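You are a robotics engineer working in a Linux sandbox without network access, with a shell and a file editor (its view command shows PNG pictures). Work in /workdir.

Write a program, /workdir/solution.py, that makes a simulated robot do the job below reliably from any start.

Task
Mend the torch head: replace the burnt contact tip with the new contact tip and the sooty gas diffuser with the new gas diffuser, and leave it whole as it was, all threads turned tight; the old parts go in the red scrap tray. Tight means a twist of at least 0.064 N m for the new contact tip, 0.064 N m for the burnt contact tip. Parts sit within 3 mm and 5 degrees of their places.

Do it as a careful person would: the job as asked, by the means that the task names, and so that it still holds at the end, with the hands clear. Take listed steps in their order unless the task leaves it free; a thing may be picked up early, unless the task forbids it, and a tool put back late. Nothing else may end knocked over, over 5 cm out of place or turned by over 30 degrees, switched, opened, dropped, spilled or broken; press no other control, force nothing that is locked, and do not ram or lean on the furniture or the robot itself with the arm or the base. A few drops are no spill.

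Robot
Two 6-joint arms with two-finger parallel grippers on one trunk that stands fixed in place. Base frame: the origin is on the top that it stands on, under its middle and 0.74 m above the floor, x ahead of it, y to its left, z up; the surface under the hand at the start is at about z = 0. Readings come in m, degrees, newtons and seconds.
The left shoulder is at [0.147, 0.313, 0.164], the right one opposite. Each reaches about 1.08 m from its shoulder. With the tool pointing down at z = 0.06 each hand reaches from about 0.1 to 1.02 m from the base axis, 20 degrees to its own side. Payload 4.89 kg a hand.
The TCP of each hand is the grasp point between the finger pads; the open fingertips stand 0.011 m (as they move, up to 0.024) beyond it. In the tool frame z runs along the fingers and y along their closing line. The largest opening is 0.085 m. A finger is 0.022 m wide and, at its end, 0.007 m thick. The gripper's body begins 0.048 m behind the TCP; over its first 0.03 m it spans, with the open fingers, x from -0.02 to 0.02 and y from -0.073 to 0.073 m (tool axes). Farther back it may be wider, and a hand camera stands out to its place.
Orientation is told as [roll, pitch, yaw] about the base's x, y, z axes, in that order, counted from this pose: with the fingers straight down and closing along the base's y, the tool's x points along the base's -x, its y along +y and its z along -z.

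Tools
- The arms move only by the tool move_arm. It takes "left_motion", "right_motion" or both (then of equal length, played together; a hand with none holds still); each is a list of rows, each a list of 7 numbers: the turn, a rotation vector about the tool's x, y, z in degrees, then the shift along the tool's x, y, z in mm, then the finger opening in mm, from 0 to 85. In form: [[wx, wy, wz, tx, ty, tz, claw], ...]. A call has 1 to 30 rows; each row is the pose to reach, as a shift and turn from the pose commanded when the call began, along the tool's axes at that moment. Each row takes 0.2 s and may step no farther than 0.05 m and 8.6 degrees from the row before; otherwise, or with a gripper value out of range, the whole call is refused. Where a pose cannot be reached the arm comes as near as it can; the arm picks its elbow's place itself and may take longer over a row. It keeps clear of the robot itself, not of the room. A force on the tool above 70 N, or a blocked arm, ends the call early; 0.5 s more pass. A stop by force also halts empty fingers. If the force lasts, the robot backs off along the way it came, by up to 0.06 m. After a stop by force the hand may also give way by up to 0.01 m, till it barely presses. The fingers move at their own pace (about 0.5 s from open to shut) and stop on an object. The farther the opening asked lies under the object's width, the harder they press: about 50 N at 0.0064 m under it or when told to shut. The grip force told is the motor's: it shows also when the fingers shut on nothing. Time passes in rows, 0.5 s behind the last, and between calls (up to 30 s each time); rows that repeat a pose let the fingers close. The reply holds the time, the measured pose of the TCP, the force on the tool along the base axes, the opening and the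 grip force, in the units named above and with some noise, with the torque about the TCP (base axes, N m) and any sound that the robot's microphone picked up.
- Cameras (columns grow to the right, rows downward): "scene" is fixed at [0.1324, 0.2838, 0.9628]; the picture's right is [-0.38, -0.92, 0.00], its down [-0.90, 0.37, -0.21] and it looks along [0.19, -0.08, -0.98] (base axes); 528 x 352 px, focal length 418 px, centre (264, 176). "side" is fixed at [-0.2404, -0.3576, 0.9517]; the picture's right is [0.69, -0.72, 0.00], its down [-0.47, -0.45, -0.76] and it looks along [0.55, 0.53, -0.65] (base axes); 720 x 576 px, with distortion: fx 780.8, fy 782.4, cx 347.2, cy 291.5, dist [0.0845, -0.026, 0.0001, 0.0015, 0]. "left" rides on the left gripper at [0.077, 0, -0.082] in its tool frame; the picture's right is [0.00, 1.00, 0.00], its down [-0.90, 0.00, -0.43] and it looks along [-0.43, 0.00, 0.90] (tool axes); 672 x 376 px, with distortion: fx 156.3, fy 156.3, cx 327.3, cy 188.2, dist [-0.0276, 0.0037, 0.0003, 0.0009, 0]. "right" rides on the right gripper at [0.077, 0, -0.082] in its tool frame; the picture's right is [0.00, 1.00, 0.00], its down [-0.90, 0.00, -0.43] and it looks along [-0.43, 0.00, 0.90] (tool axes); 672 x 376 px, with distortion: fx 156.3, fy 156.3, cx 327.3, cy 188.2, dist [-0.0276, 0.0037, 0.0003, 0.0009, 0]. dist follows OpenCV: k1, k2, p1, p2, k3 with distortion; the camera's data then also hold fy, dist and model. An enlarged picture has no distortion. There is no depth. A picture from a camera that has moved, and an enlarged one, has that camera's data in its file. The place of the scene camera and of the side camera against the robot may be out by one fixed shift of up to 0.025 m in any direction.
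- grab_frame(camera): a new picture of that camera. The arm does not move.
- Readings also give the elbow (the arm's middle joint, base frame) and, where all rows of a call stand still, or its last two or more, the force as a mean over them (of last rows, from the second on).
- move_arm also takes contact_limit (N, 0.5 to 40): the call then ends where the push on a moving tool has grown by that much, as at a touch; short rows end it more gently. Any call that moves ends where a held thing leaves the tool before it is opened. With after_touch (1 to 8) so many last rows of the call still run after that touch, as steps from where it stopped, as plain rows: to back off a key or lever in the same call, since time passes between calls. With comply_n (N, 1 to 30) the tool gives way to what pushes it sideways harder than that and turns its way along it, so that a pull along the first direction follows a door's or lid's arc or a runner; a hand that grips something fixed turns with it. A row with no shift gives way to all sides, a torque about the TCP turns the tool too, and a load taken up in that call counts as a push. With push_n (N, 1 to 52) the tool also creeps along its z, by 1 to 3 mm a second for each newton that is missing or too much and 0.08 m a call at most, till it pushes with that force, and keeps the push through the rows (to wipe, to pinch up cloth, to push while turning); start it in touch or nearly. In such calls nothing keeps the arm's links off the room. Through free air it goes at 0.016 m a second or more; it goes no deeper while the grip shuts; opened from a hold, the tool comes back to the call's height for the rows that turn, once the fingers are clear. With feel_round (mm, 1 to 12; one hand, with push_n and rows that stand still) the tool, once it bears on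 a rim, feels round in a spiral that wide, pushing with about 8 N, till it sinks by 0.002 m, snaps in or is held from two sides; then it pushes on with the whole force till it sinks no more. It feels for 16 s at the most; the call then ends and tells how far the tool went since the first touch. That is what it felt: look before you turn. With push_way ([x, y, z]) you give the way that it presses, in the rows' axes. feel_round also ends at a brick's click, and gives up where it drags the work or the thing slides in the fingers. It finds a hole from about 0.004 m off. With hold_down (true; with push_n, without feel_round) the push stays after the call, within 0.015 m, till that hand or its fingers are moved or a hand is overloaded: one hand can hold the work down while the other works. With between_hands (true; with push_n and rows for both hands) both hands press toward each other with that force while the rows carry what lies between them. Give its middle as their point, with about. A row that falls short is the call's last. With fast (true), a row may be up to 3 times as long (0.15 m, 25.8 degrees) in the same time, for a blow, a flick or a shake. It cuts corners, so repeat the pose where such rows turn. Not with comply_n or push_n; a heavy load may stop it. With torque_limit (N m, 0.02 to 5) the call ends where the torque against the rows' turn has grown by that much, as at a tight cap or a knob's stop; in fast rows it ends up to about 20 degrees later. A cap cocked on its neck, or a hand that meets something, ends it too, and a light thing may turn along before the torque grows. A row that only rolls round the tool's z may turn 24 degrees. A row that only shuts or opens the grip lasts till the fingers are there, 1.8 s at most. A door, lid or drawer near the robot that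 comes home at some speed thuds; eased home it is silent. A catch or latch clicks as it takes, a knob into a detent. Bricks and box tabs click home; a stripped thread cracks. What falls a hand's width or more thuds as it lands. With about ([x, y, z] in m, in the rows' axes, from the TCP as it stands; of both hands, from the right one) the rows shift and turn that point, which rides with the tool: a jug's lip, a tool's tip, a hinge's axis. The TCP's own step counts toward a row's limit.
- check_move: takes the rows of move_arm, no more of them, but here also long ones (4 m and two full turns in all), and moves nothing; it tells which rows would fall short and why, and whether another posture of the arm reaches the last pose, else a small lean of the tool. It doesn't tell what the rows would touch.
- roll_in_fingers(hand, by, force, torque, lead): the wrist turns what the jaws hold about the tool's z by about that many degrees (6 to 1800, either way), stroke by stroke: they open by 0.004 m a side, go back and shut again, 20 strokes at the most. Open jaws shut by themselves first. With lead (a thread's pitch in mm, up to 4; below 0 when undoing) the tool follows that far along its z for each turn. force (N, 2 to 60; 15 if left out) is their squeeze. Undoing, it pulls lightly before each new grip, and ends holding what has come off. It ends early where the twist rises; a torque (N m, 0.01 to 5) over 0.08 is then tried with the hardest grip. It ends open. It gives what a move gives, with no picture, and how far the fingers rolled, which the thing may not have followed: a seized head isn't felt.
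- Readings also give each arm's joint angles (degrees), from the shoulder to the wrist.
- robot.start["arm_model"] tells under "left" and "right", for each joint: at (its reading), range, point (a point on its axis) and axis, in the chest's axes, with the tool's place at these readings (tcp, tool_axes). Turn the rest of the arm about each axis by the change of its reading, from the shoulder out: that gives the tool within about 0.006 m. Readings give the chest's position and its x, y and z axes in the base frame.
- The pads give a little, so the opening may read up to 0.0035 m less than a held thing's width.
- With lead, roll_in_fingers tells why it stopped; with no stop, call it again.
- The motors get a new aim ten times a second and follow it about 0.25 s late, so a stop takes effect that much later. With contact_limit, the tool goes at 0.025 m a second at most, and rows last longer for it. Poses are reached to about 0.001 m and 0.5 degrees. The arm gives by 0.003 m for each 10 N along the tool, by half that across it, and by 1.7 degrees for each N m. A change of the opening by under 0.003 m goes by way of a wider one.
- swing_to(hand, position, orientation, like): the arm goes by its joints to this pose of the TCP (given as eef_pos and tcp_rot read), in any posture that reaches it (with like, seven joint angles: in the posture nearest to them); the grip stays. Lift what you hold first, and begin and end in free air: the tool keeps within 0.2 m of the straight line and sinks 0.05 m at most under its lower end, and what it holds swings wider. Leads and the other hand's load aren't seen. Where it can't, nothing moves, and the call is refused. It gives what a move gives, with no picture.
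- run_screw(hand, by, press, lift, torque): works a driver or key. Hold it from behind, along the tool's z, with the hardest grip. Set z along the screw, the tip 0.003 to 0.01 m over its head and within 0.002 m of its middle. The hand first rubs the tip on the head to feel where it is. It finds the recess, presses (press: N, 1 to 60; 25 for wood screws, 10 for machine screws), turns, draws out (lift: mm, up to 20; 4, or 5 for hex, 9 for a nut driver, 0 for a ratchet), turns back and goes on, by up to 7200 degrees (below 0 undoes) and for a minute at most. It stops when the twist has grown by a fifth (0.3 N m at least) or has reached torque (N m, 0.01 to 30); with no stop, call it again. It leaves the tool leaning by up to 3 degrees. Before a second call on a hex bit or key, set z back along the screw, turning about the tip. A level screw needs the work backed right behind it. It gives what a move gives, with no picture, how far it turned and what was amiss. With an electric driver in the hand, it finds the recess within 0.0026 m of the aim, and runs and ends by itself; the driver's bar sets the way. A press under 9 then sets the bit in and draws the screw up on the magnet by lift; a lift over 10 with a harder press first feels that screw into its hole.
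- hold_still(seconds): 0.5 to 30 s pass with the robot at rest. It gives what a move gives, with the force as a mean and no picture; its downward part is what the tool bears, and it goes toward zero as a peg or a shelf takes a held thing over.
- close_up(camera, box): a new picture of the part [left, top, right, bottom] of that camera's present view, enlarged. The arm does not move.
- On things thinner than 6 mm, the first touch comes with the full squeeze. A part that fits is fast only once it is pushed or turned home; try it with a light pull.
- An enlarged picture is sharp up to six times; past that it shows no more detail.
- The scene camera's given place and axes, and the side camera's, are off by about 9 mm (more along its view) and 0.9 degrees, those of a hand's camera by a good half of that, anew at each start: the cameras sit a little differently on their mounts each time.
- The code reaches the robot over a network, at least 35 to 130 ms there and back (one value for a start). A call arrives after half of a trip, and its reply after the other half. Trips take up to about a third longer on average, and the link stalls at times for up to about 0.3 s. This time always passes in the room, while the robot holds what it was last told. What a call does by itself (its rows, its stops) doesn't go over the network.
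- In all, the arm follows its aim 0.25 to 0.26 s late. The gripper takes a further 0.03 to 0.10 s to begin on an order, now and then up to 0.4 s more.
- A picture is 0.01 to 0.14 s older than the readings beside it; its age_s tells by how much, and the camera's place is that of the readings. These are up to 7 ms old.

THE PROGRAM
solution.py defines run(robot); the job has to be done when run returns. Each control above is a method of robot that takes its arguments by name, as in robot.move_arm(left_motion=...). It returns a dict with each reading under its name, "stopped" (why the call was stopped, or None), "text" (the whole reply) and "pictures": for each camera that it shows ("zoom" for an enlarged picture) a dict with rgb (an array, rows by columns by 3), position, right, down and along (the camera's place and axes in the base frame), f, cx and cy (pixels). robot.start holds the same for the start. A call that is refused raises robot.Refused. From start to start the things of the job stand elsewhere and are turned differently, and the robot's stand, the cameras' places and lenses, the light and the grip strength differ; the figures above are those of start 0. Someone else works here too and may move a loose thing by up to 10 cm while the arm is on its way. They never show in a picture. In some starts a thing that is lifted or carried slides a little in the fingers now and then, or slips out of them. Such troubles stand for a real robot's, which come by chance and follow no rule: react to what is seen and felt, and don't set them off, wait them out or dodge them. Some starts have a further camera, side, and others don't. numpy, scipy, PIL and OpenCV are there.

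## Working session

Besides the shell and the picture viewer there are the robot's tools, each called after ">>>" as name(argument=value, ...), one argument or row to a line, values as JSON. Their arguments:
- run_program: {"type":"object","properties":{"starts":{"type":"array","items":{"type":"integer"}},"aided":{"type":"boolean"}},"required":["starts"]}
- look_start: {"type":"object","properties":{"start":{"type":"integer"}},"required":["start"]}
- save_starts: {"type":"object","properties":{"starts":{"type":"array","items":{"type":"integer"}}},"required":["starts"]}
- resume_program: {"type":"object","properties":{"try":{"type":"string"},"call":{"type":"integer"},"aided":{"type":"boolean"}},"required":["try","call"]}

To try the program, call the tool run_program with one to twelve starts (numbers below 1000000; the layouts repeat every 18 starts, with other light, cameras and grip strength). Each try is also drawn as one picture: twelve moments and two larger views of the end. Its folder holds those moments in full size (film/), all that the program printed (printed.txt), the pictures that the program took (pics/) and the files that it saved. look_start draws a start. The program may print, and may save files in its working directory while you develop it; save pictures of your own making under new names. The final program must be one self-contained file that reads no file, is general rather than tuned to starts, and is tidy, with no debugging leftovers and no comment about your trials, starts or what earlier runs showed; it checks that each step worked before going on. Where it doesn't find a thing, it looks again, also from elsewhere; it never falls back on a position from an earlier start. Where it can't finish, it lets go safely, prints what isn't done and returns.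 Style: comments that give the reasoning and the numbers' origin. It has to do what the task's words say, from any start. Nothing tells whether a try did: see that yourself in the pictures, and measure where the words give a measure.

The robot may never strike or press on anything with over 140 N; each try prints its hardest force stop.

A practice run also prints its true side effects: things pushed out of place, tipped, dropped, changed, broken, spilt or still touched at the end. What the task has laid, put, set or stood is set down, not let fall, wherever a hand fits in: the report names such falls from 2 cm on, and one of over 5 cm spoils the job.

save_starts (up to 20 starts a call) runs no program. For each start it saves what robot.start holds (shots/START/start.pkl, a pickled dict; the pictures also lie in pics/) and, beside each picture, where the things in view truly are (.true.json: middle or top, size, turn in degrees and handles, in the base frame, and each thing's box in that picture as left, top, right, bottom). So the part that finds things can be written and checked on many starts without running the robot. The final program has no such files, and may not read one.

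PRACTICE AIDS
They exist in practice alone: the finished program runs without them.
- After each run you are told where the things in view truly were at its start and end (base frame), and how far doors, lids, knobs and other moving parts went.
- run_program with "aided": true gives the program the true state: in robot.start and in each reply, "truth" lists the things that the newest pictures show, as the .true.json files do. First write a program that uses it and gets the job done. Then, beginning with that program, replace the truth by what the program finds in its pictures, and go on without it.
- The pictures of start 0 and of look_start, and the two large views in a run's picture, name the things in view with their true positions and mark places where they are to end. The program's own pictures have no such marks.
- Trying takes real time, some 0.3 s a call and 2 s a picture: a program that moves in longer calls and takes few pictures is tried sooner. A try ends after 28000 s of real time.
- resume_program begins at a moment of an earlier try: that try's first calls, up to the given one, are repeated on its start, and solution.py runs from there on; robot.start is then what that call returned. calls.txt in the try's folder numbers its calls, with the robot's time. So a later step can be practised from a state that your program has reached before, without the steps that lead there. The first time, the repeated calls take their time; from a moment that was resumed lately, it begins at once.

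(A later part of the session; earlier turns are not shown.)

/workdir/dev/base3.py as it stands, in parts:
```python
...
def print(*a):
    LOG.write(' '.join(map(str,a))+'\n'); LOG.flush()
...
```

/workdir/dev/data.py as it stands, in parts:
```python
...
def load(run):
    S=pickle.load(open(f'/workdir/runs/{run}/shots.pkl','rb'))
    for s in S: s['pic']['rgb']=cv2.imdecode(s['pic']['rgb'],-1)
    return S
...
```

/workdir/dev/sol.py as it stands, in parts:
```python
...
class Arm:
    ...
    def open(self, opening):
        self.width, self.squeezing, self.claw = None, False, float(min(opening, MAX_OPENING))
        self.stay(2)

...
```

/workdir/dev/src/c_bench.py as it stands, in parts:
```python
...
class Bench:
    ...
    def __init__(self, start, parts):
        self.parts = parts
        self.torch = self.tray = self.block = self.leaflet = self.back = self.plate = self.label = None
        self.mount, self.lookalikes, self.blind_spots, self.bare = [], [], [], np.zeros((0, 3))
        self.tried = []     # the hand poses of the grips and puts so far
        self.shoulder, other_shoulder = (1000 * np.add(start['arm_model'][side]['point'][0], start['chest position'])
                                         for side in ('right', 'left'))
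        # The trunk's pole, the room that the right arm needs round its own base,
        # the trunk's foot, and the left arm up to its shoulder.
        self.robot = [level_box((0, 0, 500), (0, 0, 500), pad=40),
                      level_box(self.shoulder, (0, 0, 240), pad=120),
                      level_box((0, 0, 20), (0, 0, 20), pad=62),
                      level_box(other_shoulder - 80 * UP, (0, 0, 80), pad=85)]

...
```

View /workdir/runs/031_start2016/film.png

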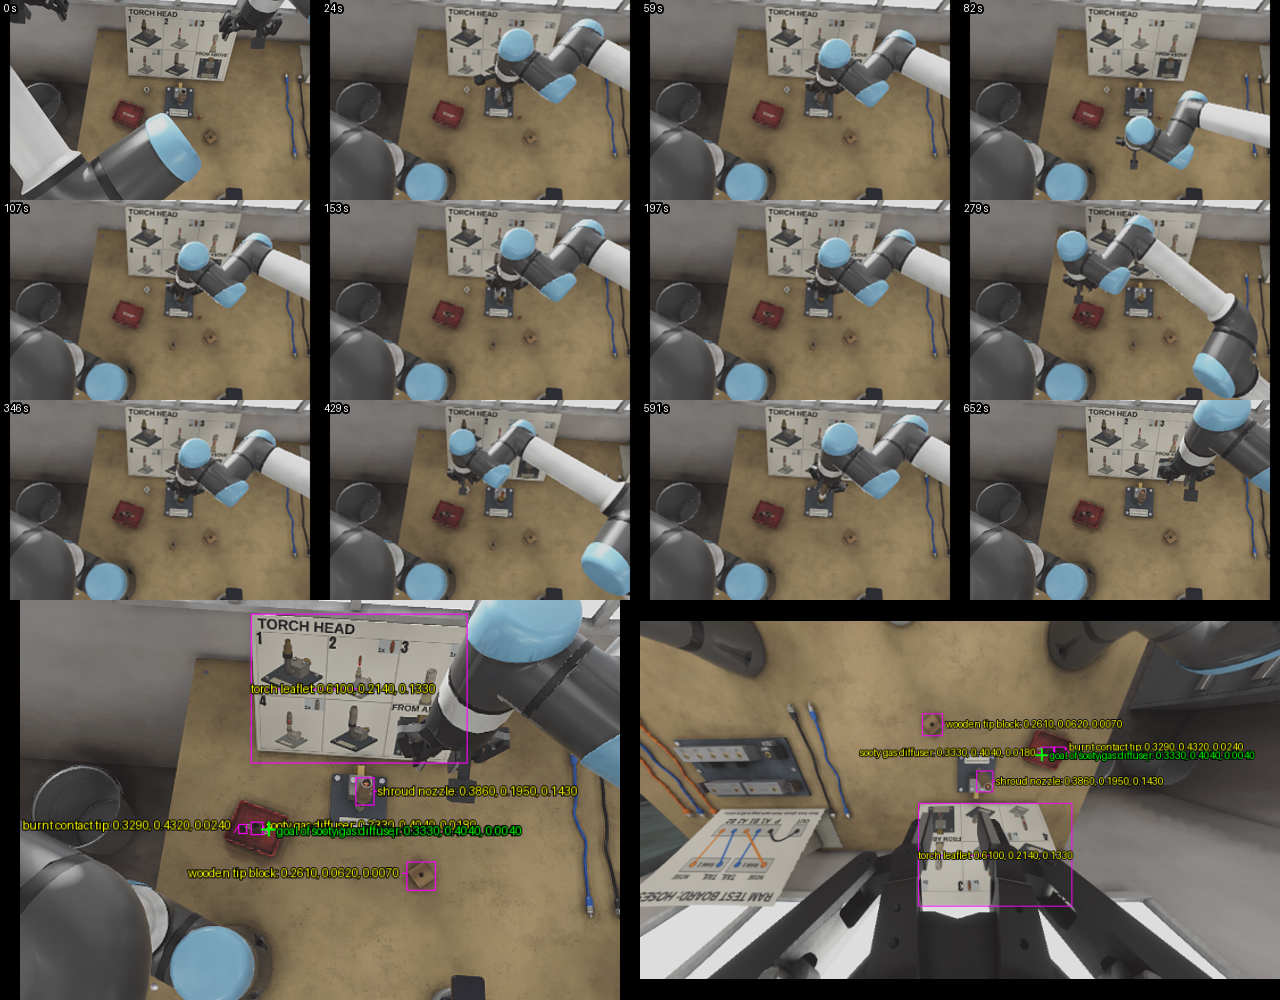

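View /workdir/runs/031_start6052/film.png

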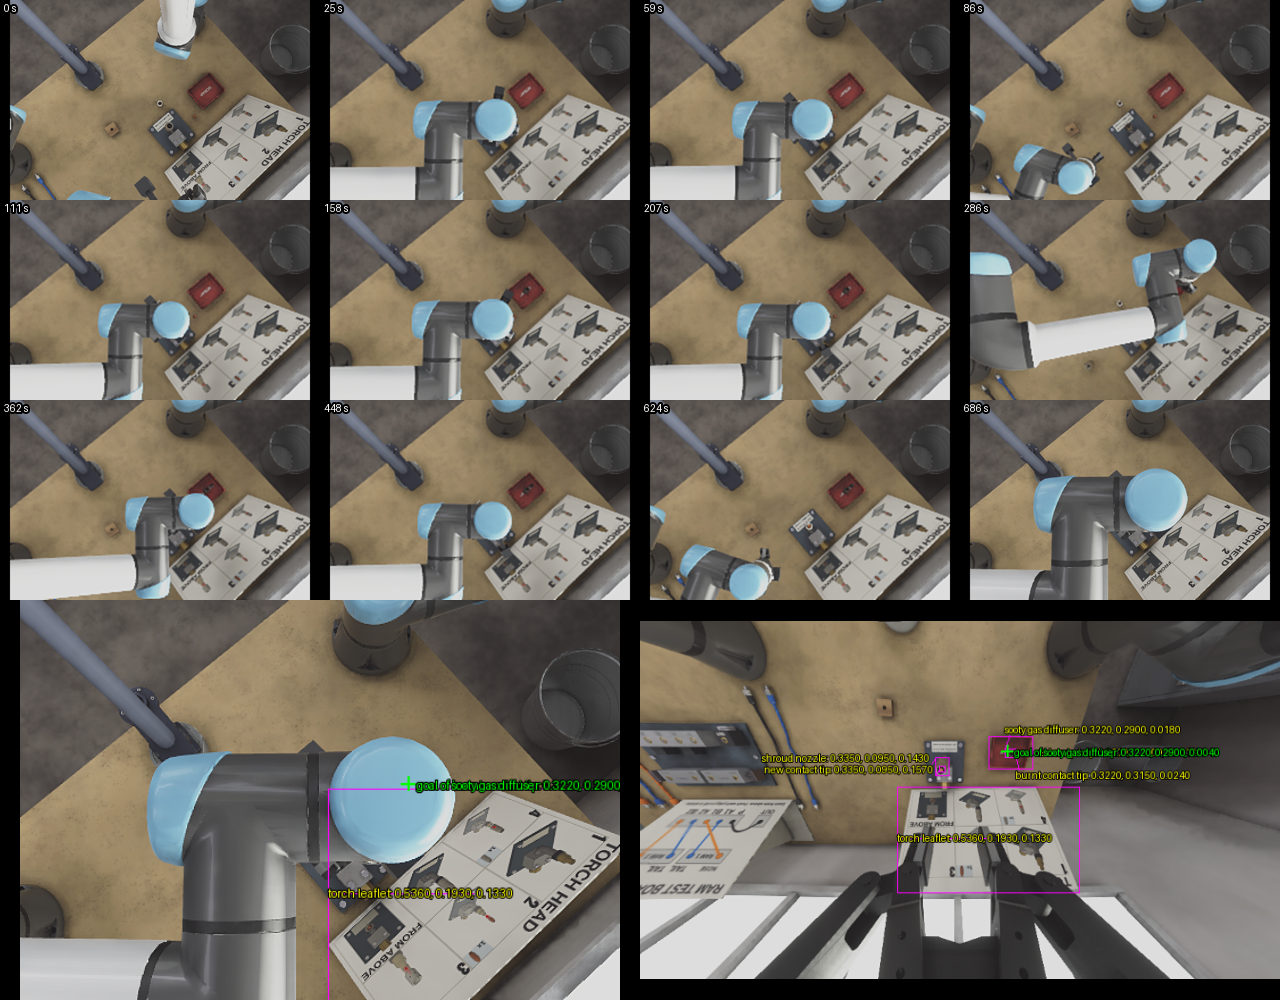

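```bash
cd /workdir; cmp solution.py runs/031_start1002/solution.py && echo same; ls runs/031_start1002/film; ls runs/031_start1002/pics | tail -8; for s in 2016 6052; do echo == $s; grep -n -i -E "left the tool|thud|stopped" runs/031_start$s/calls.txt | cut -c1-220 | head; done; head -c 900 runs/031_start2016/calls.txt
```

```text
same
00_0s.png
01_27s.png
02_48s.png
03_87s.png
04_113s.png
05_145s.png
06_180s.png
07_226s.png
08_284s.png
09_394s.png
10_492s.png
11_597s.png
393_zoom.json
393_zoom.png
398_zoom.json
398_zoom.png
402_zoom.json
402_zoom.png
406_zoom.json
406_zoom.png
== 2016
== 6052
1 4.6 s move_arm
2 6.7 s move_arm
3 8.7 s move_arm
4 9.8 s hold_still
5 9.8 s close_up
6 11.8 s move_arm
7 12.9 s hold_still
8 12.9 s close_up
9 16.2 s move_arm
10 17.3 s hold_still
11 17.3 s close_up
12 22.1 s move_arm
13 23.5 s move_arm
14 24.5 s hold_still
15 24.6 s close_up
16 27.9 s move_arm
17 28.9 s hold_still
18 29.0 s close_up
19 33.3 s move_arm
20 34.3 s hold_still
21 34.4 s close_up
22 36.2 s move_arm
23 37.3 s hold_still
24 37.3 s close_up
25 39.6 s hold_still
26 39.6 s close_up
27 43.4 s move_arm
28 44.5 s hold_still
29 44.5 s close_up
30 46.7 s hold_still
31 46.8 s close_up
32 50.6 s move_arm
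33 51.6 s hold_still
34 51.7 s close_up
35 53.2 s move_arm
36 54.7 s move_arm
37 55.5 s move_arm
38 56.5 s move_arm
39 59.0 s move_arm
40 59.8 s move_arm
41 62.6 s move_arm
42 63.3 s move_arm
43 64.9 s move_arm
44 66.7 s move_arm
45 70.8 s move_arm
46 71.8 s check_move
47 75.2 s move_a
```

```bash
cd /workdir && cat > /tmp/endpics.py <<'EOF'
import sys,glob,json,numpy as np,cv2
from PIL import Image
run=sys.argv[1]
rows=[]
for d in sorted(glob.glob(f'/workdir/runs/{run}_start*')):
    fs=sorted(glob.glob(d+'/pics/*_zoom.png'),key=lambda f:int(f.split('/')[-1].split('_')[0]))
    # the last three close views of the torch (camera ~ 302 mm high, zoom 4) and the last view of the tray
    meta=[json.load(open(f[:-3]+'json')) for f in fs]
    tor=[f for f,m in zip(fs,meta) if abs(m['position'][2]-0.302)<0.012 and m['f']>560 and m['f']<700]
    tiles=[]
    for f in tor[-3:]+fs[-1:]:
        im=np.array(Image.open(f).convert('RGB')); h,w=im.shape[:2]
        s=110 if f!=fs[-1] else 185
        c=im[max(h//2-s,0):h//2+s, w//2-s:w//2+s]
        tiles.append(cv2.resize(c,(160,160),interpolation=cv2.INTER_AREA))
    t=np.hstack(tiles); cv2.putText(t,d.split('start')[-1],(3,14),0,0.5,(255,255,0),1)
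    rows.append(t)
while len(rows)%2: rows.append(np.zeros_like(rows[0]))
Image.fromarray(np.vstack([np.hstack(rows[i:i+2]) for i in range(0,len(rows),2)])).save('/tmp/v/end.png')
EOF
python3 /tmp/endpics.py 031
python3 - <<'EOF'
import numpy as np
# start: torch xy, (diffuser, tip, nozzle ends), tray (x,y,yaw), burnt, sooty  -- from the run's report
R={1002:((.385,.145),(.385,.144,.141),(.385,.145,.157),(.385,.145,.143),(.336,.331,-69),(.317,.349,.024),(.336,.33,.018)),
1003:((.335,.145),(.335,.145,.141),(.335,.145,.157),(.335,.145,.143),(.3,.32,-113),(.31,.342,.024),(.299,.32,.018)),
1004:((.385,.095),(.385,.095,.141),(.385,.095,.157),(.385,.095,.143),(.374,.314,-94),(.372,.29,.024),(.373,.314,.018)),
1005:((.385,.095),(.385,.094,.141),(.385,.095,.157),(.385,.095,.143),(.417,.304,-109),(.436,.322,.024),(.417,.304,.018)),
1006:((.385,.095),(.385,.095,.141),(.385,.095,.157),(.385,.095,.143),(.365,.31,-66),(.386,.292,.024),(.365,.309,.018)),
1007:((.335,.145),(.335,.145,.141),(.335,.145,.157),(.335,.145,.143),(.329,.299,-59),(.317,.32,.024),(.329,.299,.018)),
2016:((.385,.195),(.385,.195,.141),(.385,.195,.157),(.386,.195,.143),(.333,.404,-107),(.329,.432,.024),(.333,.404,.018)),
3025:((.385,.145),(.385,.145,.141),(.385,.145,.157),(.385,.145,.143),(.42,.296,-92),(.419,.272,.024),(.42,.296,.018)),
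4034:((.385,.095),(.385,.095,.141),(.385,.095,.157),(.385,.095,.143),(.378,.247,-70),(.359,.267,.024),(.379,.248,.018)),
5043:((.385,.095),(.385,.095,.141),(.385,.095,.157),(.385,.095,.143),(.299,.25,-99),(.307,.225,.024),(.298,.25,.018)),
6052:((.335,.095),(.335,.095,.141),(.335,.095,.157),(.335,.095,.143),(.322,.29,-91),(.322,.315,.024),(.322,.29,.018)),
7061:((.335,.095),(.335,.095,.141),(.335,.095,.157),(.335,.095,.143),(.307,.307,-120),(.32,.328,.024),(.307,.307,.018))}
for s,(t,d,p,n,tr,b,so) in R.items():
    off=[1000*np.linalg.norm(np.subtract(v,(*t,z))) for v,z in ((d,.141),(p,.157),(n,.143))]
    a=np.radians(tr[2]); M=np.array([[np.cos(a),np.sin(a)],[-np.sin(a),np.cos(a)]])
    print(s,'off mm',np.round(off,1),'in tray (long ±55, short ±45):',[np.round(1000*M@np.subtract(v[:2],tr[:2])).tolist() for v in (b,so)])
EOF
```

```text
1002 off mm [1. 0. 0.] in tray (long ±55, short ±45): [[-24.0, -11.0], [1.0, -0.0]]
1003 off mm [0. 0. 0.] in tray (long ±55, short ±45): [[-24.0, 1.0], [0.0, -1.0]]
1004 off mm [0. 0. 0.] in tray (long ±55, short ±45): [[24.0, -0.0], [0.0, -1.0]]
1005 off mm [1. 0. 0.] in tray (long ±55, short ±45): [[-23.0, 12.0], [0.0, 0.0]]
1006 off mm [0. 0. 0.] in tray (long ±55, short ±45): [[25.0, 12.0], [1.0, -0.0]]
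1007 off mm [0. 0. 0.] in tray (long ±55, short ±45): [[-24.0, 1.0], [0.0, 0.0]]
2016 off mm [0. 0. 1.] in tray (long ±55, short ±45): [[-26.0, -12.0], [0.0, 0.0]]
3025 off mm [0. 0. 0.] in tray (long ±55, short ±45): [[24.0, -0.0], [0.0, 0.0]]
4034 off mm [0. 0. 0.] in tray (long ±55, short ±45): [[-25.0, -11.0], [-1.0, 1.0]]
5043 off mm [0. 0. 0.] in tray (long ±55, short ±45): [[23.0, 12.0], [0.0, -1.0]]
6052 off mm [0. 0. 0.] in tray (long ±55, short ±45): [[-25.0, -0.0], [0.0, 0.0]]
7061 off mm [0. 0. 0.] in tray (long ±55, short ±45): [[-25.0, 1.0], [0.0, 0.0]]
```

View /tmp/v/end.png

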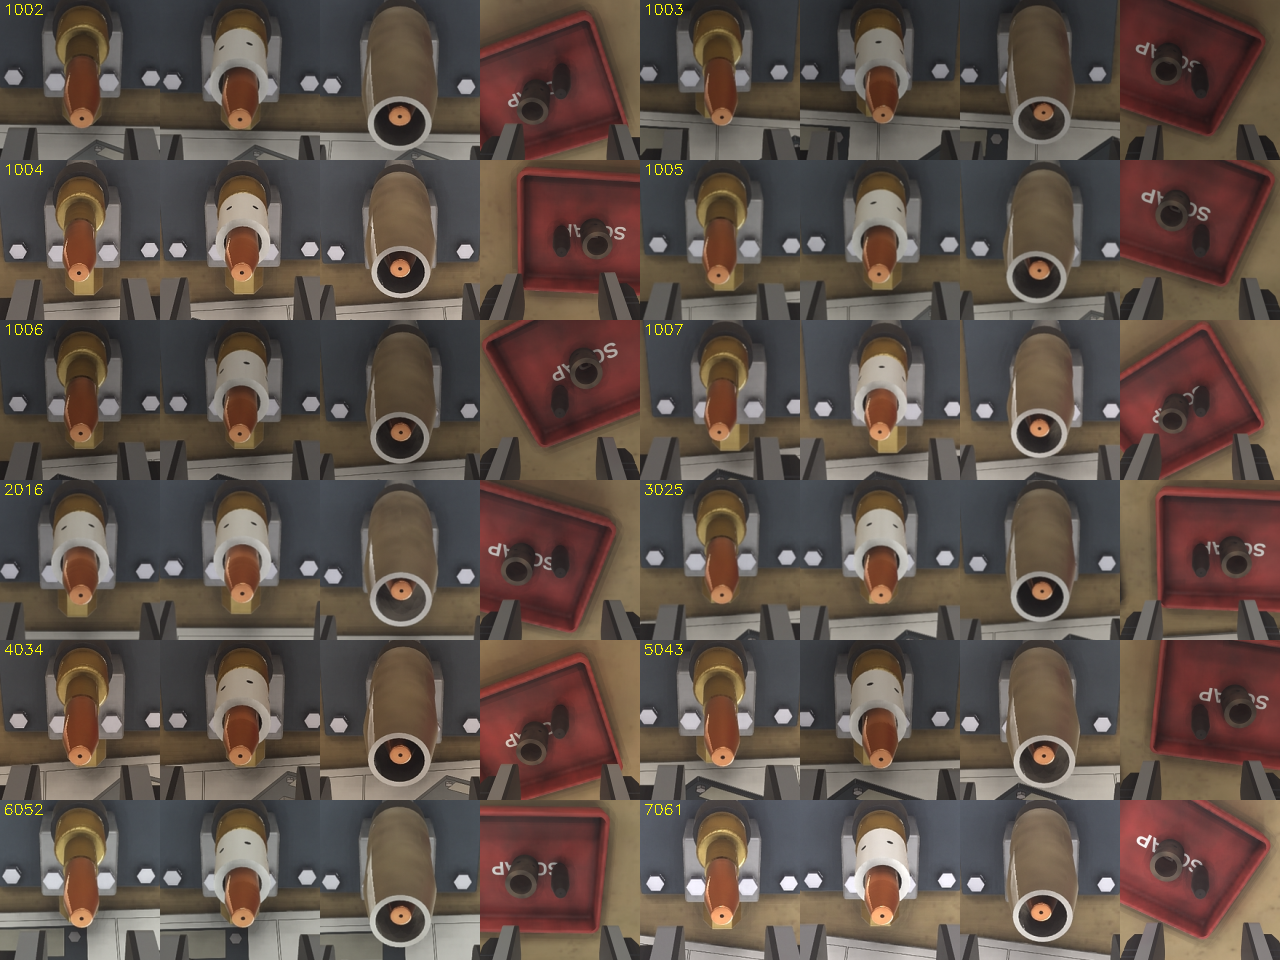

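>>> run_program(
  starts=[18006,36007,54008,72009,90010,108011,271828,314159,577215,662607,141421,923456],
  aided=false,
)

```text
start 18006: the program ran to its end; ended at 653 s after 391 calls; force stops 0; side effects: none; picture: runs/032_start18006/film.png
truly, at the start (base frame, m): new gas diffuser middle [0.286, 0.029, 0.014], turned -80.0 degrees; new contact tip middle [0.259, 0.095, 0.02], turned 131.0 degrees; shroud nozzle middle [0.385, 0.095, 0.143], turned -90.0 degrees; red scrap tray top [0.352, 0.303, 0.004], turned -96.0 degrees; torch leaflet middle [0.605, 0.092, 0.133], turned -91.0 degrees
truly, at the end (base frame, m): new gas diffuser middle [0.385, 0.095, 0.141], turned -79.0 degrees; new contact tip middle [0.385, 0.095, 0.157], turned -62.0 degrees; shroud nozzle middle [0.385, 0.095, 0.143], turned -45.0 degrees; burnt contact tip middle [0.343, 0.329, 0.024], turned -105.0 degrees; sooty gas diffuser middle [0.352, 0.303, 0.018], turned -90.0 degrees; red scrap tray top [0.352, 0.303, 0.004], turned -96.0 degrees; torch leaflet middle [0.605, 0.092, 0.133], turned -91.0 degrees; red scrap tray middle [0.352, 0.303, 0.011], turned -96.0 degrees
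pull the nozzle off: the part has slipped out of the fingers
the new tip is tight at 0.12 N m
click the nozzle on: the part has slipped out of the fingers
done: the torch head is mended and the old parts are in the tray

start 36007: the program ran to its end; ended at 637 s after 393 calls; force stops 0; side effects: none; picture: runs/032_start36007/film.png
truly, at the start (base frame, m): new gas diffuser middle [0.131, -0.019, 0.014], turned 53.0 degrees; new contact tip middle [0.402, -0.143, 0.02], turned 163.0 degrees; shroud nozzle middle [0.385, 0.095, 0.143], turned -90.0 degrees; burnt contact tip middle [0.385, 0.095, 0.157], turned -90.0 degrees; red scrap tray top [0.338, 0.274, 0.004], turned -110.0 degrees; torch leaflet middle [0.62, 0.139, 0.133], turned -89.0 degrees; red scrap tray middle [0.338, 0.274, 0.011], turned -110.0 degrees; wooden tip block middle [0.33, -0.087, 0.007], turned -111.0 degrees
truly, at the end (base frame, m): new gas diffuser middle [0.385, 0.095, 0.141], turned 111.0 degrees; new contact tip middle [0.385, 0.095, 0.157], turned -32.0 degrees; shroud nozzle middle [0.385, 0.095, 0.143], turned -77.0 degrees; burnt contact tip middle [0.318, 0.255, 0.024], turned 165.0 degrees; sooty gas diffuser middle [0.338, 0.275, 0.018], turned -120.0 degrees; red scrap tray top [0.338, 0.274, 0.004], turned -110.0 degrees; torch leaflet middle [0.62, 0.139, 0.133], turned -89.0 degrees; red scrap tray middle [0.338, 0.274, 0.011], turned -110.0 degrees; wooden tip block middle [0.33, -0.087, 0.007], turned -111.0 degrees
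set the nozzle aside: the part has slipped out of the fingers
the new tip is tight at 0.11 N m
done: the torch head is mended and the old parts are in the tray

start 54008: the program ran to its end; ended at 594 s after 379 calls; force stops 0; side effects: none; picture: runs/032_start54008/film.png
truly, at the start (base frame, m): new gas diffuser middle [0.25, -0.03, 0.014], turned -129.0 degrees; new contact tip middle [0.213, 0.191, 0.02], turned 29.0 degrees; shroud nozzle middle [0.335, 0.145, 0.143], turned -90.0 degrees; burnt contact tip middle [0.335, 0.145, 0.157], turned -90.0 degrees; red scrap tray top [0.317, 0.351, 0.004], turned -80.0 degrees; torch leaflet middle [0.544, 0.14, 0.133], turned -90.0 degrees; wooden tip block middle [0.162, 0.091, 0.007], turned -115.0 degrees; red scrap tray middle [0.317, 0.351, 0.011], turned -80.0 degrees
truly, at the end (base frame, m): new gas diffuser middle [0.335, 0.146, 0.141], turned -128.0 degrees; new contact tip middle [0.335, 0.145, 0.157], turned -170.0 degrees; shroud nozzle middle [0.335, 0.145, 0.143], turned -90.0 degrees; burnt contact tip middle [0.31, 0.326, 0.024], turned 13.0 degrees; sooty gas diffuser middle [0.317, 0.352, 0.018], turned -90.0 degrees; red scrap tray top [0.317, 0.351, 0.004], turned -80.0 degrees; torch leaflet middle [0.544, 0.14, 0.133], turned -90.0 degrees; wooden tip block middle [0.162, 0.091, 0.007], turned -115.0 degrees
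the new tip is tight at 0.13 N m
done: the torch head is mended and the old parts are in the tray

start 72009: the program ran to its end; ended at 572 s after 338 calls; force stops 0; side effects: none; picture: runs/032_start72009/film.png
truly, at the start (base frame, m): new gas diffuser middle [0.189, 0.115, 0.014], turned -154.0 degrees; new contact tip middle [0.229, 0.121, 0.02], turned 99.0 degrees; shroud nozzle middle [0.335, 0.145, 0.143], turned -90.0 degrees; burnt contact tip middle [0.335, 0.145, 0.157], turned -90.0 degrees; red scrap tray top [0.269, 0.277, 0.004], turned -73.0 degrees; torch leaflet middle [0.57, 0.086, 0.133], turned -89.0 degrees; wooden tip block middle [0.342, -0.031, 0.007], turned -51.0 degrees
truly, at the end (base frame, m): new gas diffuser middle [0.335, 0.145, 0.141], turned -154.0 degrees; new contact tip middle [0.335, 0.145, 0.157], turned -86.0 degrees; shroud nozzle middle [0.335, 0.145, 0.143], turned -90.0 degrees; burnt contact tip middle [0.287, 0.258, 0.024], turned 42.0 degrees; sooty gas diffuser middle [0.268, 0.277, 0.018], turned -60.0 degrees; red scrap tray top [0.269, 0.277, 0.004], turned -73.0 degrees; torch leaflet middle [0.57, 0.086, 0.133], turned -89.0 degrees; wooden tip block middle [0.342, -0.031, 0.007], turned -51.0 degrees; red scrap tray middle [0.269, 0.277, 0.011], turned -73.0 degrees
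the new tip is tight at 0.11 N m
done: the torch head is mended and the old parts are in the tray

start 90010: the program ran to its end; ended at 640 s after 388 calls; force stops 0; side effects: none; picture: runs/032_start90010/film.png
truly, at the start (base frame, m): new gas diffuser middle [0.278, -0.024, 0.014], turned -149.0 degrees; new contact tip middle [0.356, 0.016, 0.02], turned 109.0 degrees; shroud nozzle middle [0.335, 0.195, 0.143], turned -90.0 degrees; burnt contact tip middle [0.335, 0.195, 0.157], turned -90.0 degrees; red scrap tray top [0.337, 0.407, 0.004], turned -85.0 degrees; red scrap tray middle [0.337, 0.407, 0.011], turned -85.0 degrees; torch leaflet middle [0.549, 0.24, 0.133], turned -98.0 degrees; wooden tip block middle [0.299, 0.049, 0.007], turned -63.0 degrees
truly, at the end (base frame, m): new gas diffuser middle [0.335, 0.195, 0.141], turned 166.0 degrees; new contact tip middle [0.335, 0.195, 0.157], turned -61.0 degrees; shroud nozzle middle [0.335, 0.195, 0.143], turned -90.0 degrees; burnt contact tip middle [0.327, 0.382, 0.024], turned -167.0 degrees; sooty gas diffuser middle [0.337, 0.407, 0.018], turned -94.0 degrees; red scrap tray top [0.337, 0.407, 0.004], turned -85.0 degrees; torch leaflet middle [0.549, 0.24, 0.133], turned -98.0 degrees; wooden tip block middle [0.299, 0.049, 0.007], turned -63.0 degrees
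the new tip is tight at 0.11 N m
done: the torch head is mended and the old parts are in the tray

start 108011: the program ran to its end; ended at 629 s after 389 calls; force stops 0; side effects: none; picture: runs/032_start108011/film.png
truly, at the start (base frame, m): new gas diffuser middle [0.291, -0.15, 0.014], turned 21.0 degrees; new contact tip middle [0.43, -0.094, 0.02], turned -120.0 degrees; shroud nozzle middle [0.385, 0.095, 0.143], turned -90.0 degrees; burnt contact tip middle [0.385, 0.095, 0.157], turned -90.0 degrees; red scrap tray top [0.331, 0.245, 0.004], turned -112.0 degrees; torch leaflet middle [0.625, 0.139, 0.133], turned -89.0 degrees; red scrap tray middle [0.331, 0.245, 0.011], turned -112.0 degrees
truly, at the end (base frame, m): new gas diffuser middle [0.385, 0.095, 0.141], turned -29.0 degrees; new contact tip middle [0.385, 0.095, 0.157], turned 13.0 degrees; shroud nozzle middle [0.385, 0.096, 0.143], turned -90.0 degrees; burnt contact tip middle [0.311, 0.227, 0.024], turned 45.0 degrees; sooty gas diffuser middle [0.332, 0.245, 0.018], turned -120.0 degrees; red scrap tray top [0.331, 0.245, 0.004], turned -112.0 degrees; red scrap tray middle [0.331, 0.245, 0.011], turned -112.0 degrees; torch leaflet middle [0.625, 0.139, 0.133], turned -89.0 degrees; wooden tip block middle [0.228, 0.003, 0.007], turned -61.0 degrees
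the new tip is tight at 0.13 N m
done: the torch head is mended and the old parts are in the tray

start 271828: the program ran to its end; ended at 609 s after 358 calls; force stops 0; side effects: none; picture: runs/032_start271828/film.png
truly, at the start (base frame, m): new gas diffuser middle [0.278, -0.024, 0.014], turned -149.0 degrees; new contact tip middle [0.356, 0.016, 0.02], turned 109.0 degrees; shroud nozzle middle [0.335, 0.195, 0.143], turned -90.0 degrees; burnt contact tip middle [0.335, 0.195, 0.157], turned -90.0 degrees; red scrap tray top [0.337, 0.407, 0.004], turned -85.0 degrees; wooden tip block middle [0.299, 0.049, 0.007], turned -63.0 degrees; torch leaflet middle [0.549, 0.24, 0.133], turned -98.0 degrees; red scrap tray middle [0.337, 0.407, 0.011], turned -85.0 degrees
truly, at the end (base frame, m): new gas diffuser middle [0.335, 0.195, 0.141], turned 165.0 degrees; new contact tip middle [0.335, 0.195, 0.157], turned -62.0 degrees; shroud nozzle middle [0.335, 0.195, 0.143], turned -90.0 degrees; burnt contact tip middle [0.325, 0.384, 0.024], turned -167.0 degrees; sooty gas diffuser middle [0.336, 0.408, 0.018], turned -91.0 degrees; red scrap tray top [0.337, 0.407, 0.004], turned -85.0 degrees; torch leaflet middle [0.549, 0.24, 0.133], turned -98.0 degrees; wooden tip block middle [0.299, 0.049, 0.007], turned -63.0 degrees
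put the sooty diffuser in the tray: the arm fell short of its aim
the new tip is tight at 0.12 N m
done: the torch head is mended and the old parts are in the tray

start 314159: the program ran to its end; ended at 579 s after 333 calls; force stops 0; side effects: none; picture: runs/032_start314159/film.png
truly, at the start (base frame, m): new gas diffuser middle [0.363, 0.21, 0.014], turned -93.0 degrees; new contact tip middle [0.19, 0.22, 0.02], turned -165.0 degrees; shroud nozzle middle [0.335, 0.095, 0.143], turned -90.0 degrees; burnt contact tip middle [0.335, 0.095, 0.157], turned -90.0 degrees; red scrap tray top [0.307, 0.307, 0.004], turned -120.0 degrees; torch leaflet middle [0.548, -0.012, 0.133], turned -99.0 degrees; red scrap tray middle [0.307, 0.307, 0.011], turned -120.0 degrees
truly, at the end (base frame, m): new gas diffuser middle [0.335, 0.095, 0.141], turned -47.0 degrees; new contact tip middle [0.335, 0.095, 0.157], turned 3.0 degrees; shroud nozzle middle [0.335, 0.095, 0.143], turned -90.0 degrees; burnt contact tip middle [0.318, 0.327, 0.024], turned 163.0 degrees; sooty gas diffuser middle [0.307, 0.306, 0.018], turned -120.0 degrees; red scrap tray top [0.307, 0.307, 0.004], turned -120.0 degrees; torch leaflet middle [0.548, -0.012, 0.133], turned -99.0 degrees; red scrap tray middle [0.307, 0.307, 0.011], turned -120.0 degrees; wooden tip block middle [0.178, -0.007, 0.007], turned -111.0 degrees
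the new tip is tight at 0.17 N m
done: the torch head is mended and the old parts are in the tray

start 577215: the program ran to its end; ended at 560 s after 340 calls; force stops 0; side effects: none; picture: runs/032_start577215/film.png
truly, at the start (base frame, m): new gas diffuser middle [0.189, 0.115, 0.014], turned -154.0 degrees; new contact tip middle [0.229, 0.121, 0.02], turned 99.0 degrees; shroud nozzle middle [0.335, 0.145, 0.143], turned -90.0 degrees; burnt contact tip middle [0.335, 0.145, 0.157], turned -90.0 degrees; red scrap tray top [0.269, 0.277, 0.004], turned -73.0 degrees; torch leaflet middle [0.57, 0.086, 0.133], turned -89.0 degrees; red scrap tray middle [0.269, 0.277, 0.011], turned -73.0 degrees; wooden tip block middle [0.342, -0.031, 0.007], turned -51.0 degrees
truly, at the end (base frame, m): new gas diffuser middle [0.335, 0.145, 0.141], turned -154.0 degrees; new contact tip middle [0.335, 0.145, 0.157], turned -88.0 degrees; shroud nozzle middle [0.335, 0.145, 0.143], turned -90.0 degrees; burnt contact tip middle [0.287, 0.257, 0.024], turned 43.0 degrees; sooty gas diffuser middle [0.268, 0.277, 0.018], turned -60.0 degrees; red scrap tray top [0.269, 0.277, 0.004], turned -73.0 degrees; torch leaflet middle [0.57, 0.086, 0.133], turned -89.0 degrees; wooden tip block middle [0.342, -0.031, 0.007], turned -51.0 degrees; red scrap tray middle [0.269, 0.277, 0.011], turned -73.0 degrees
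the new tip is tight at 0.13 N m
done: the torch head is mended and the old parts are in the tray

start 662607: the program ran to its end; ended at 616 s after 394 calls; force stops 0; side effects: none; picture: runs/032_start662607/film.png
truly, at the start (base frame, m): new gas diffuser middle [0.189, 0.115, 0.014], turned -154.0 degrees; new contact tip middle [0.229, 0.121, 0.02], turned 99.0 degrees; shroud nozzle middle [0.335, 0.145, 0.143], turned -90.0 degrees; burnt contact tip middle [0.335, 0.145, 0.157], turned -90.0 degrees; red scrap tray top [0.269, 0.277, 0.004], turned -73.0 degrees; torch leaflet middle [0.57, 0.086, 0.133], turned -89.0 degrees; wooden tip block middle [0.342, -0.031, 0.007], turned -51.0 degrees
truly, at the end (base frame, m): new gas diffuser middle [0.335, 0.145, 0.141], turned 163.0 degrees; new contact tip middle [0.335, 0.145, 0.157], turned -84.0 degrees; shroud nozzle middle [0.335, 0.145, 0.143], turned -90.0 degrees; burnt contact tip middle [0.287, 0.257, 0.024], turned 45.0 degrees; sooty gas diffuser middle [0.268, 0.276, 0.018], turned -59.0 degrees; red scrap tray top [0.269, 0.277, 0.004], turned -73.0 degrees; torch leaflet middle [0.57, 0.086, 0.133], turned -89.0 degrees; wooden tip block middle [0.342, -0.031, 0.007], turned -51.0 degrees; red scrap tray middle [0.269, 0.277, 0.011], turned -73.0 degrees
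the new tip is tight at 0.12 N m
put the new diffuser on: the fingers shut to 8.7 mm on a part of 20 mm
done: the torch head is mended and the old parts are in the tray

start 141421: the program ran to its end; ended at 640 s after 372 calls; force stops 0; side effects: none; picture: runs/032_start141421/film.png
truly, at the start (base frame, m): new gas diffuser middle [0.211, 0.21, 0.014], turned 35.0 degrees; new contact tip middle [0.379, 0.111, 0.028], turned -18.0 degrees; shroud nozzle middle [0.335, 0.145, 0.143], turned -90.0 degrees; burnt contact tip middle [0.335, 0.145, 0.157], turned -90.0 degrees; red scrap tray top [0.3, 0.32, 0.004], turned -113.0 degrees; torch leaflet middle [0.552, 0.207, 0.133], turned -95.0 degrees; wooden tip block middle [0.293, -0.032, 0.007], turned -93.0 degrees; red scrap tray middle [0.3, 0.32, 0.011], turned -113.0 degrees
truly, at the end (base frame, m): new gas diffuser middle [0.335, 0.145, 0.141], turned 35.0 degrees; new contact tip middle [0.335, 0.145, 0.157], turned 20.0 degrees; shroud nozzle middle [0.335, 0.145, 0.143], turned -90.0 degrees; burnt contact tip middle [0.281, 0.302, 0.024], turned 163.0 degrees; sooty gas diffuser middle [0.301, 0.321, 0.018], turned -120.0 degrees; red scrap tray top [0.3, 0.32, 0.004], turned -113.0 degrees; torch leaflet middle [0.552, 0.207, 0.133], turned -95.0 degrees; wooden tip block middle [0.293, -0.032, 0.007], turned -93.0 degrees; red scrap tray middle [0.3, 0.32, 0.011], turned -113.0 degrees
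the new tip is tight at 0.12 N m
done: the torch head is mended and the old parts are in the tray

start 923456: the program ran to its end; ended at 559 s after 332 calls; force stops 0; side effects: none; picture: runs/032_start923456/film.png
truly, at the start (base frame, m): new gas diffuser middle [0.278, 0.035, 0.014], turned -47.0 degrees; new contact tip middle [0.429, -0.124, 0.02], turned 174.0 degrees; shroud nozzle middle [0.385, 0.095, 0.143], turned -90.0 degrees; burnt contact tip middle [0.385, 0.095, 0.157], turned -90.0 degrees; red scrap tray top [0.378, 0.247, 0.004], turned -70.0 degrees; red scrap tray middle [0.378, 0.247, 0.011], turned -70.0 degrees; torch leaflet middle [0.599, 0.004, 0.133], turned -85.0 degrees
truly, at the end (base frame, m): new gas diffuser middle [0.385, 0.095, 0.141], turned -47.0 degrees; new contact tip middle [0.385, 0.095, 0.157], turned -27.0 degrees; shroud nozzle middle [0.385, 0.095, 0.143], turned -90.0 degrees; burnt contact tip middle [0.397, 0.229, 0.024], turned 45.0 degrees; sooty gas diffuser middle [0.378, 0.248, 0.018], turned -60.0 degrees; red scrap tray top [0.378, 0.247, 0.004], turned -70.0 degrees; wooden tip block middle [0.344, -0.002, 0.007], turned -100.0 degrees; red scrap tray middle [0.378, 0.247, 0.011], turned -70.0 degrees; torch leaflet middle [0.599, 0.004, 0.133], turned -85.0 degrees
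the new tip is tight at 0.13 N m
done: the torch head is mended and the old parts are in the tray
```

```bash
cd /workdir; python3 /tmp/endpics.py 032; sed -n 60,130p runs/032_start271828/calls.txt | paste - - - - | column -t; python3 - <<'EOF'
import glob,json,numpy as np
for f in sorted(glob.glob('/workdir/runs/032_start271828/pics/*_zoom.json'),key=lambda f:int(f.split('/')[-1].split('_')[0]))[:26]:
    m=json.load(open(f)); print(f.split('/')[-1],np.round(m['position'],3),round(m['f']))
EOF
```

```text
006_zoom.json [0.262 0.12  0.482] 298
010_zoom.json [0.253 0.12  0.371] 458
013_zoom.json [0.317 0.114 0.315] 460
018_zoom.json [0.317 0.265 0.314] 459
022_zoom.json [0.254 0.19  0.314] 460
026_zoom.json [0.263 0.12  0.481] 298
029_zoom.json [0.262 0.12  0.482] 298
032_zoom.json [0.262 0.12  0.482] 918
036_zoom.json [0.261 0.119 0.482] 298
038_zoom.json [0.261 0.119 0.482] 900
042_zoom.json [0.257 0.194 0.303] 618
064_zoom.json [0.087 0.184 0.217] 457
076_zoom.json [0.257 0.193 0.3  ] 618
100_zoom.json [0.318 0.422 0.263] 298
105_zoom.json [0.257 0.407 0.199] 458
125_zoom.json [0.32  0.422 0.263] 298
130_zoom.json [0.257 0.407 0.194] 618
133_zoom.json [0.261 0.194 0.301] 618
210_zoom.json [0.321 0.422 0.263] 298
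216_zoom.json [0.326 0.304 0.202] 458
229_zoom.json [0.32  0.423 0.263] 298
234_zoom.json [0.249 0.384 0.191] 618
238_zoom.json [0.276 0.013 0.197] 618
257_zoom.json [0.41  0.187 0.286] 458
309_zoom.json [0.257 0.194 0.301] 618
313_zoom.json [ 0.198 -0.022  0.189] 618bash: column: command not found
```

View /workdir/runs/032_start271828/film.png

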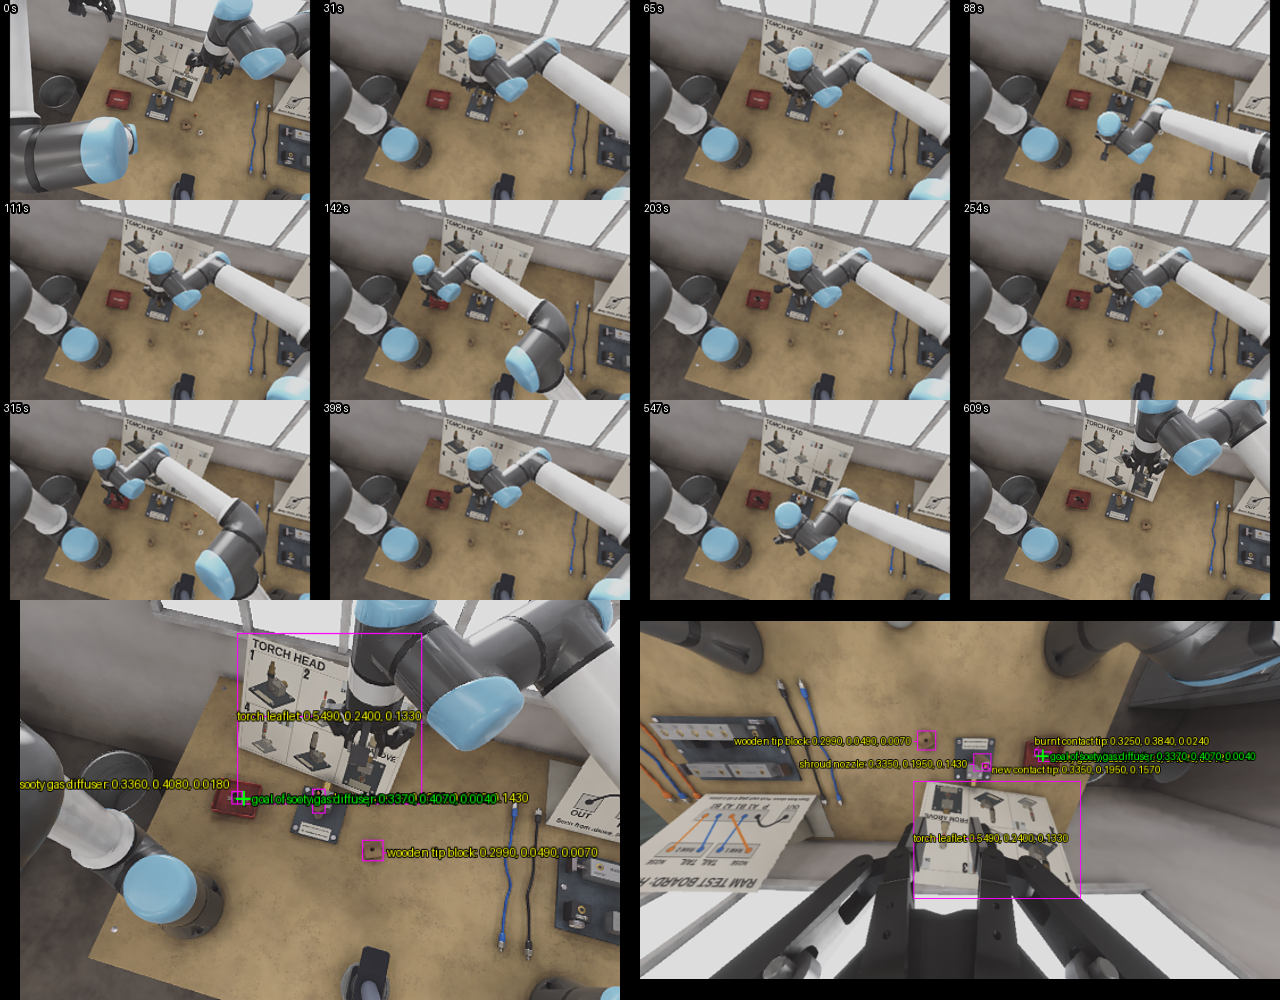

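View /tmp/v/end.png

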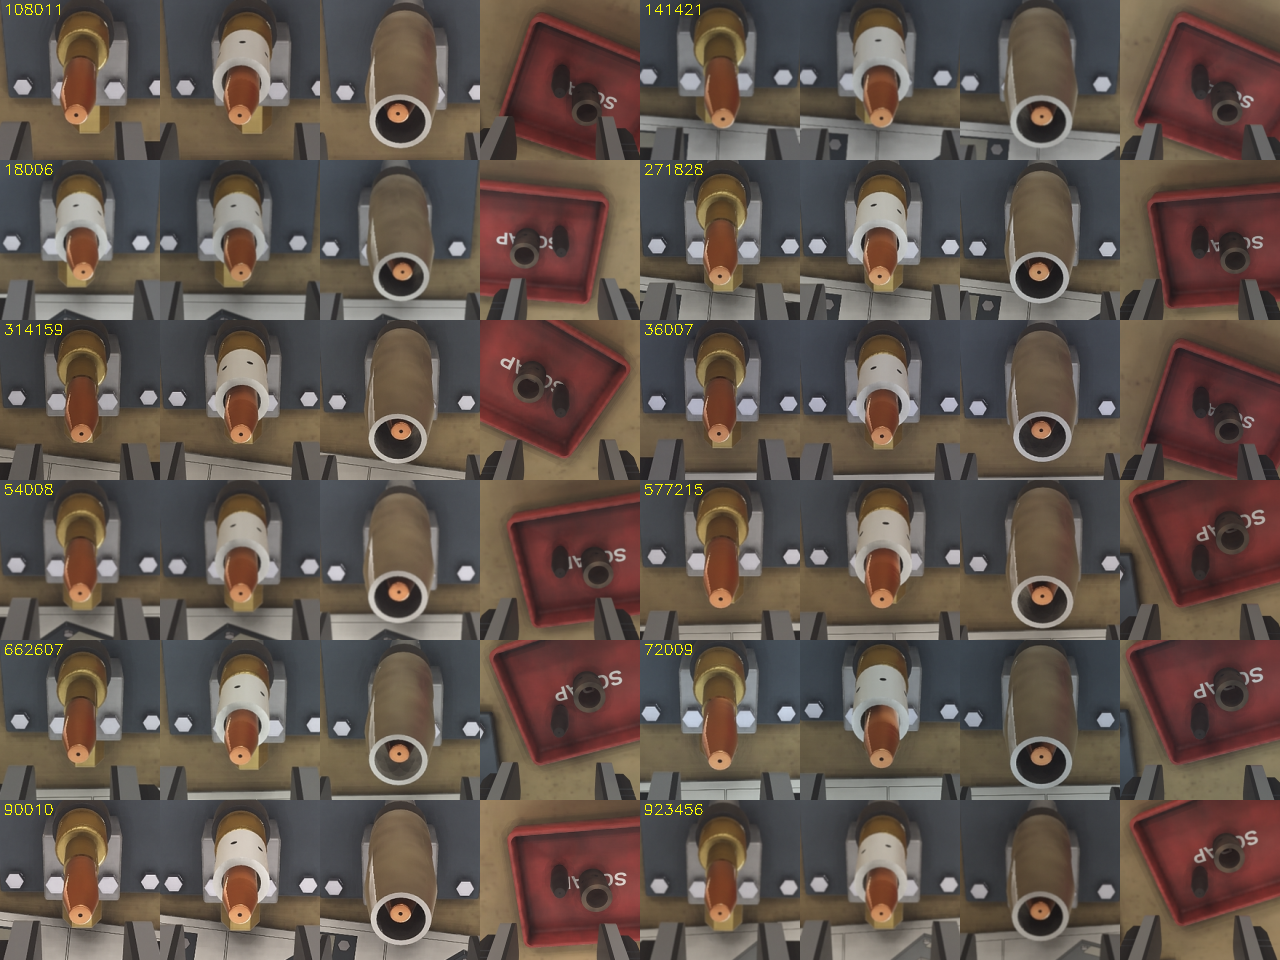

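```bash
cd /workdir && sed -n 72,104p runs/032_start271828/calls.txt | paste - - - - ; echo; sed -n 72,104p runs/032_start90010/calls.txt | paste - - - -; python3 - <<'EOF'
import glob,json,numpy as np
fs=sorted(glob.glob('/workdir/runs/032_start662607/pics/*_zoom.json'),key=lambda f:int(f.split('/')[-1].split('_')[0]))
for f in fs[-20:]:
    m=json.load(open(f)); print(f.split('/')[-1],np.round(m['position'],3),round(m['f']))
EOF
```

```text
72 117.2 s move_arm	73 119.0 s move_arm	74 122.0 s move_arm	75 122.4 s check_move
76 122.8 s check_move	77 123.1 s check_move	78 125.9 s move_arm	79 127.0 s hold_still
80 127.1 s close_up	81 130.9 s check_move	82 133.2 s move_arm	83 134.3 s hold_still
84 134.4 s close_up	85 135.5 s move_arm	86 136.3 s move_arm	87 137.2 s move_arm
88 141.5 s move_arm	89 145.4 s move_arm	90 146.6 s move_arm	91 148.3 s move_arm
92 151.4 s move_arm	93 151.6 s check_move	94 153.2 s move_arm	95 154.1 s move_arm
96 155.1 s move_arm	97 155.2 s check_move	98 155.5 s check_move	99 155.7 s check_move
100 158.0 s move_arm	101 159.1 s hold_still	102 159.2 s close_up	103 160.1 s check_move
104 162.4 s move_arm			

72 118.3 s move_arm	73 119.2 s move_arm	74 120.0 s move_arm	75 120.9 s move_arm
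76 121.7 s move_arm	77 122.7 s move_arm	78 125.3 s move_arm	79 126.2 s move_arm
80 127.0 s move_arm	81 127.9 s move_arm	82 128.7 s move_arm	83 129.5 s move_arm
84 131.2 s move_arm	85 133.0 s move_arm	86 136.1 s move_arm	87 136.6 s check_move
88 139.5 s move_arm	89 140.7 s hold_still	90 140.8 s close_up	91 143.6 s check_move
92 146.0 s move_arm	93 147.1 s hold_still	94 147.2 s close_up	95 148.2 s move_arm
96 149.1 s move_arm	97 153.3 s move_arm	98 157.5 s move_arm	99 159.3 s move_arm
100 161.0 s move_arm	101 164.1 s move_arm	102 164.2 s check_move	103 166.1 s move_arm
104 167.2 s hold_still			
229_zoom.json [0.208 0.257 0.194] 618
233_zoom.json [0.154 0.121 0.195] 618
251_zoom.json [0.41  0.132 0.288] 457
305_zoom.json [0.258 0.144 0.302] 618
309_zoom.json [0.111 0.114 0.191] 618
333_zoom.json [0.112 0.114 0.191] 618
338_zoom.json [0.188 0.038 0.189] 618
341_zoom.json [0.262 0.119 0.481] 298
343_zoom.json [0.262 0.119 0.481] 882
345_zoom.json [0.262 0.119 0.481] 921
349_zoom.json [0.164 0.133 0.19 ] 618
366_zoom.json [0.256 0.145 0.302] 458
379_zoom.json [0.258 0.145 0.302] 618
383_zoom.json [ 0.118 -0.013  0.197] 618
401_zoom.json [0.28  0.089 0.318] 456
422_zoom.json [0.258 0.144 0.31 ] 618
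426_zoom.json [0.244 0.275 0.262] 298
431_zoom.json [0.192 0.278 0.194] 618
435_zoom.json [0.245 0.276 0.263] 298
439_zoom.json [0.211 0.257 0.192] 618
```

```bash
cd /workdir && python3 - <<'EOF'
from PIL import Image
import numpy as np,cv2
ims=[]
for n in (309,333,338,349):
    im=np.array(Image.open(f'runs/032_start662607/pics/{n}_zoom.png').convert('RGB')); im=cv2.resize(im,(504,282)); cv2.putText(im,str(n),(4,18),0,0.6,(255,255,0),2); ims.append(im)
Image.fromarray(np.vstack([np.hstack(ims[:2]),np.hstack(ims[2:])])).save('/tmp/v/a.png')
EOF
sed -n 84,112p runs/032_start271828/calls.txt | paste - - - - ; ls runs/032_start271828/pics | sed -n 20,34p | tr '\n' ' '
```

```text
84 134.4 s close_up	85 135.5 s move_arm	86 136.3 s move_arm	87 137.2 s move_arm
88 141.5 s move_arm	89 145.4 s move_arm	90 146.6 s move_arm	91 148.3 s move_arm
92 151.4 s move_arm	93 151.6 s check_move	94 153.2 s move_arm	95 154.1 s move_arm
96 155.1 s move_arm	97 155.2 s check_move	98 155.5 s check_move	99 155.7 s check_move
100 158.0 s move_arm	101 159.1 s hold_still	102 159.2 s close_up	103 160.1 s check_move
104 162.4 s move_arm	105 163.6 s hold_still	106 163.7 s close_up	107 167.3 s move_arm
108 168.4 s hold_still	109 168.5 s close_up	110 170.0 s move_arm	111 173.0 s move_arm
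112 173.8 s move_arm			
026_zoom.png 029_zoom.json 029_zoom.png 032_zoom.json 032_zoom.png 036_zoom.json 036_zoom.png 038_zoom.json 038_zoom.png 042_zoom.json 042_zoom.png 064_zoom.json 064_zoom.png 076_zoom.json 076_zoom.png 
```

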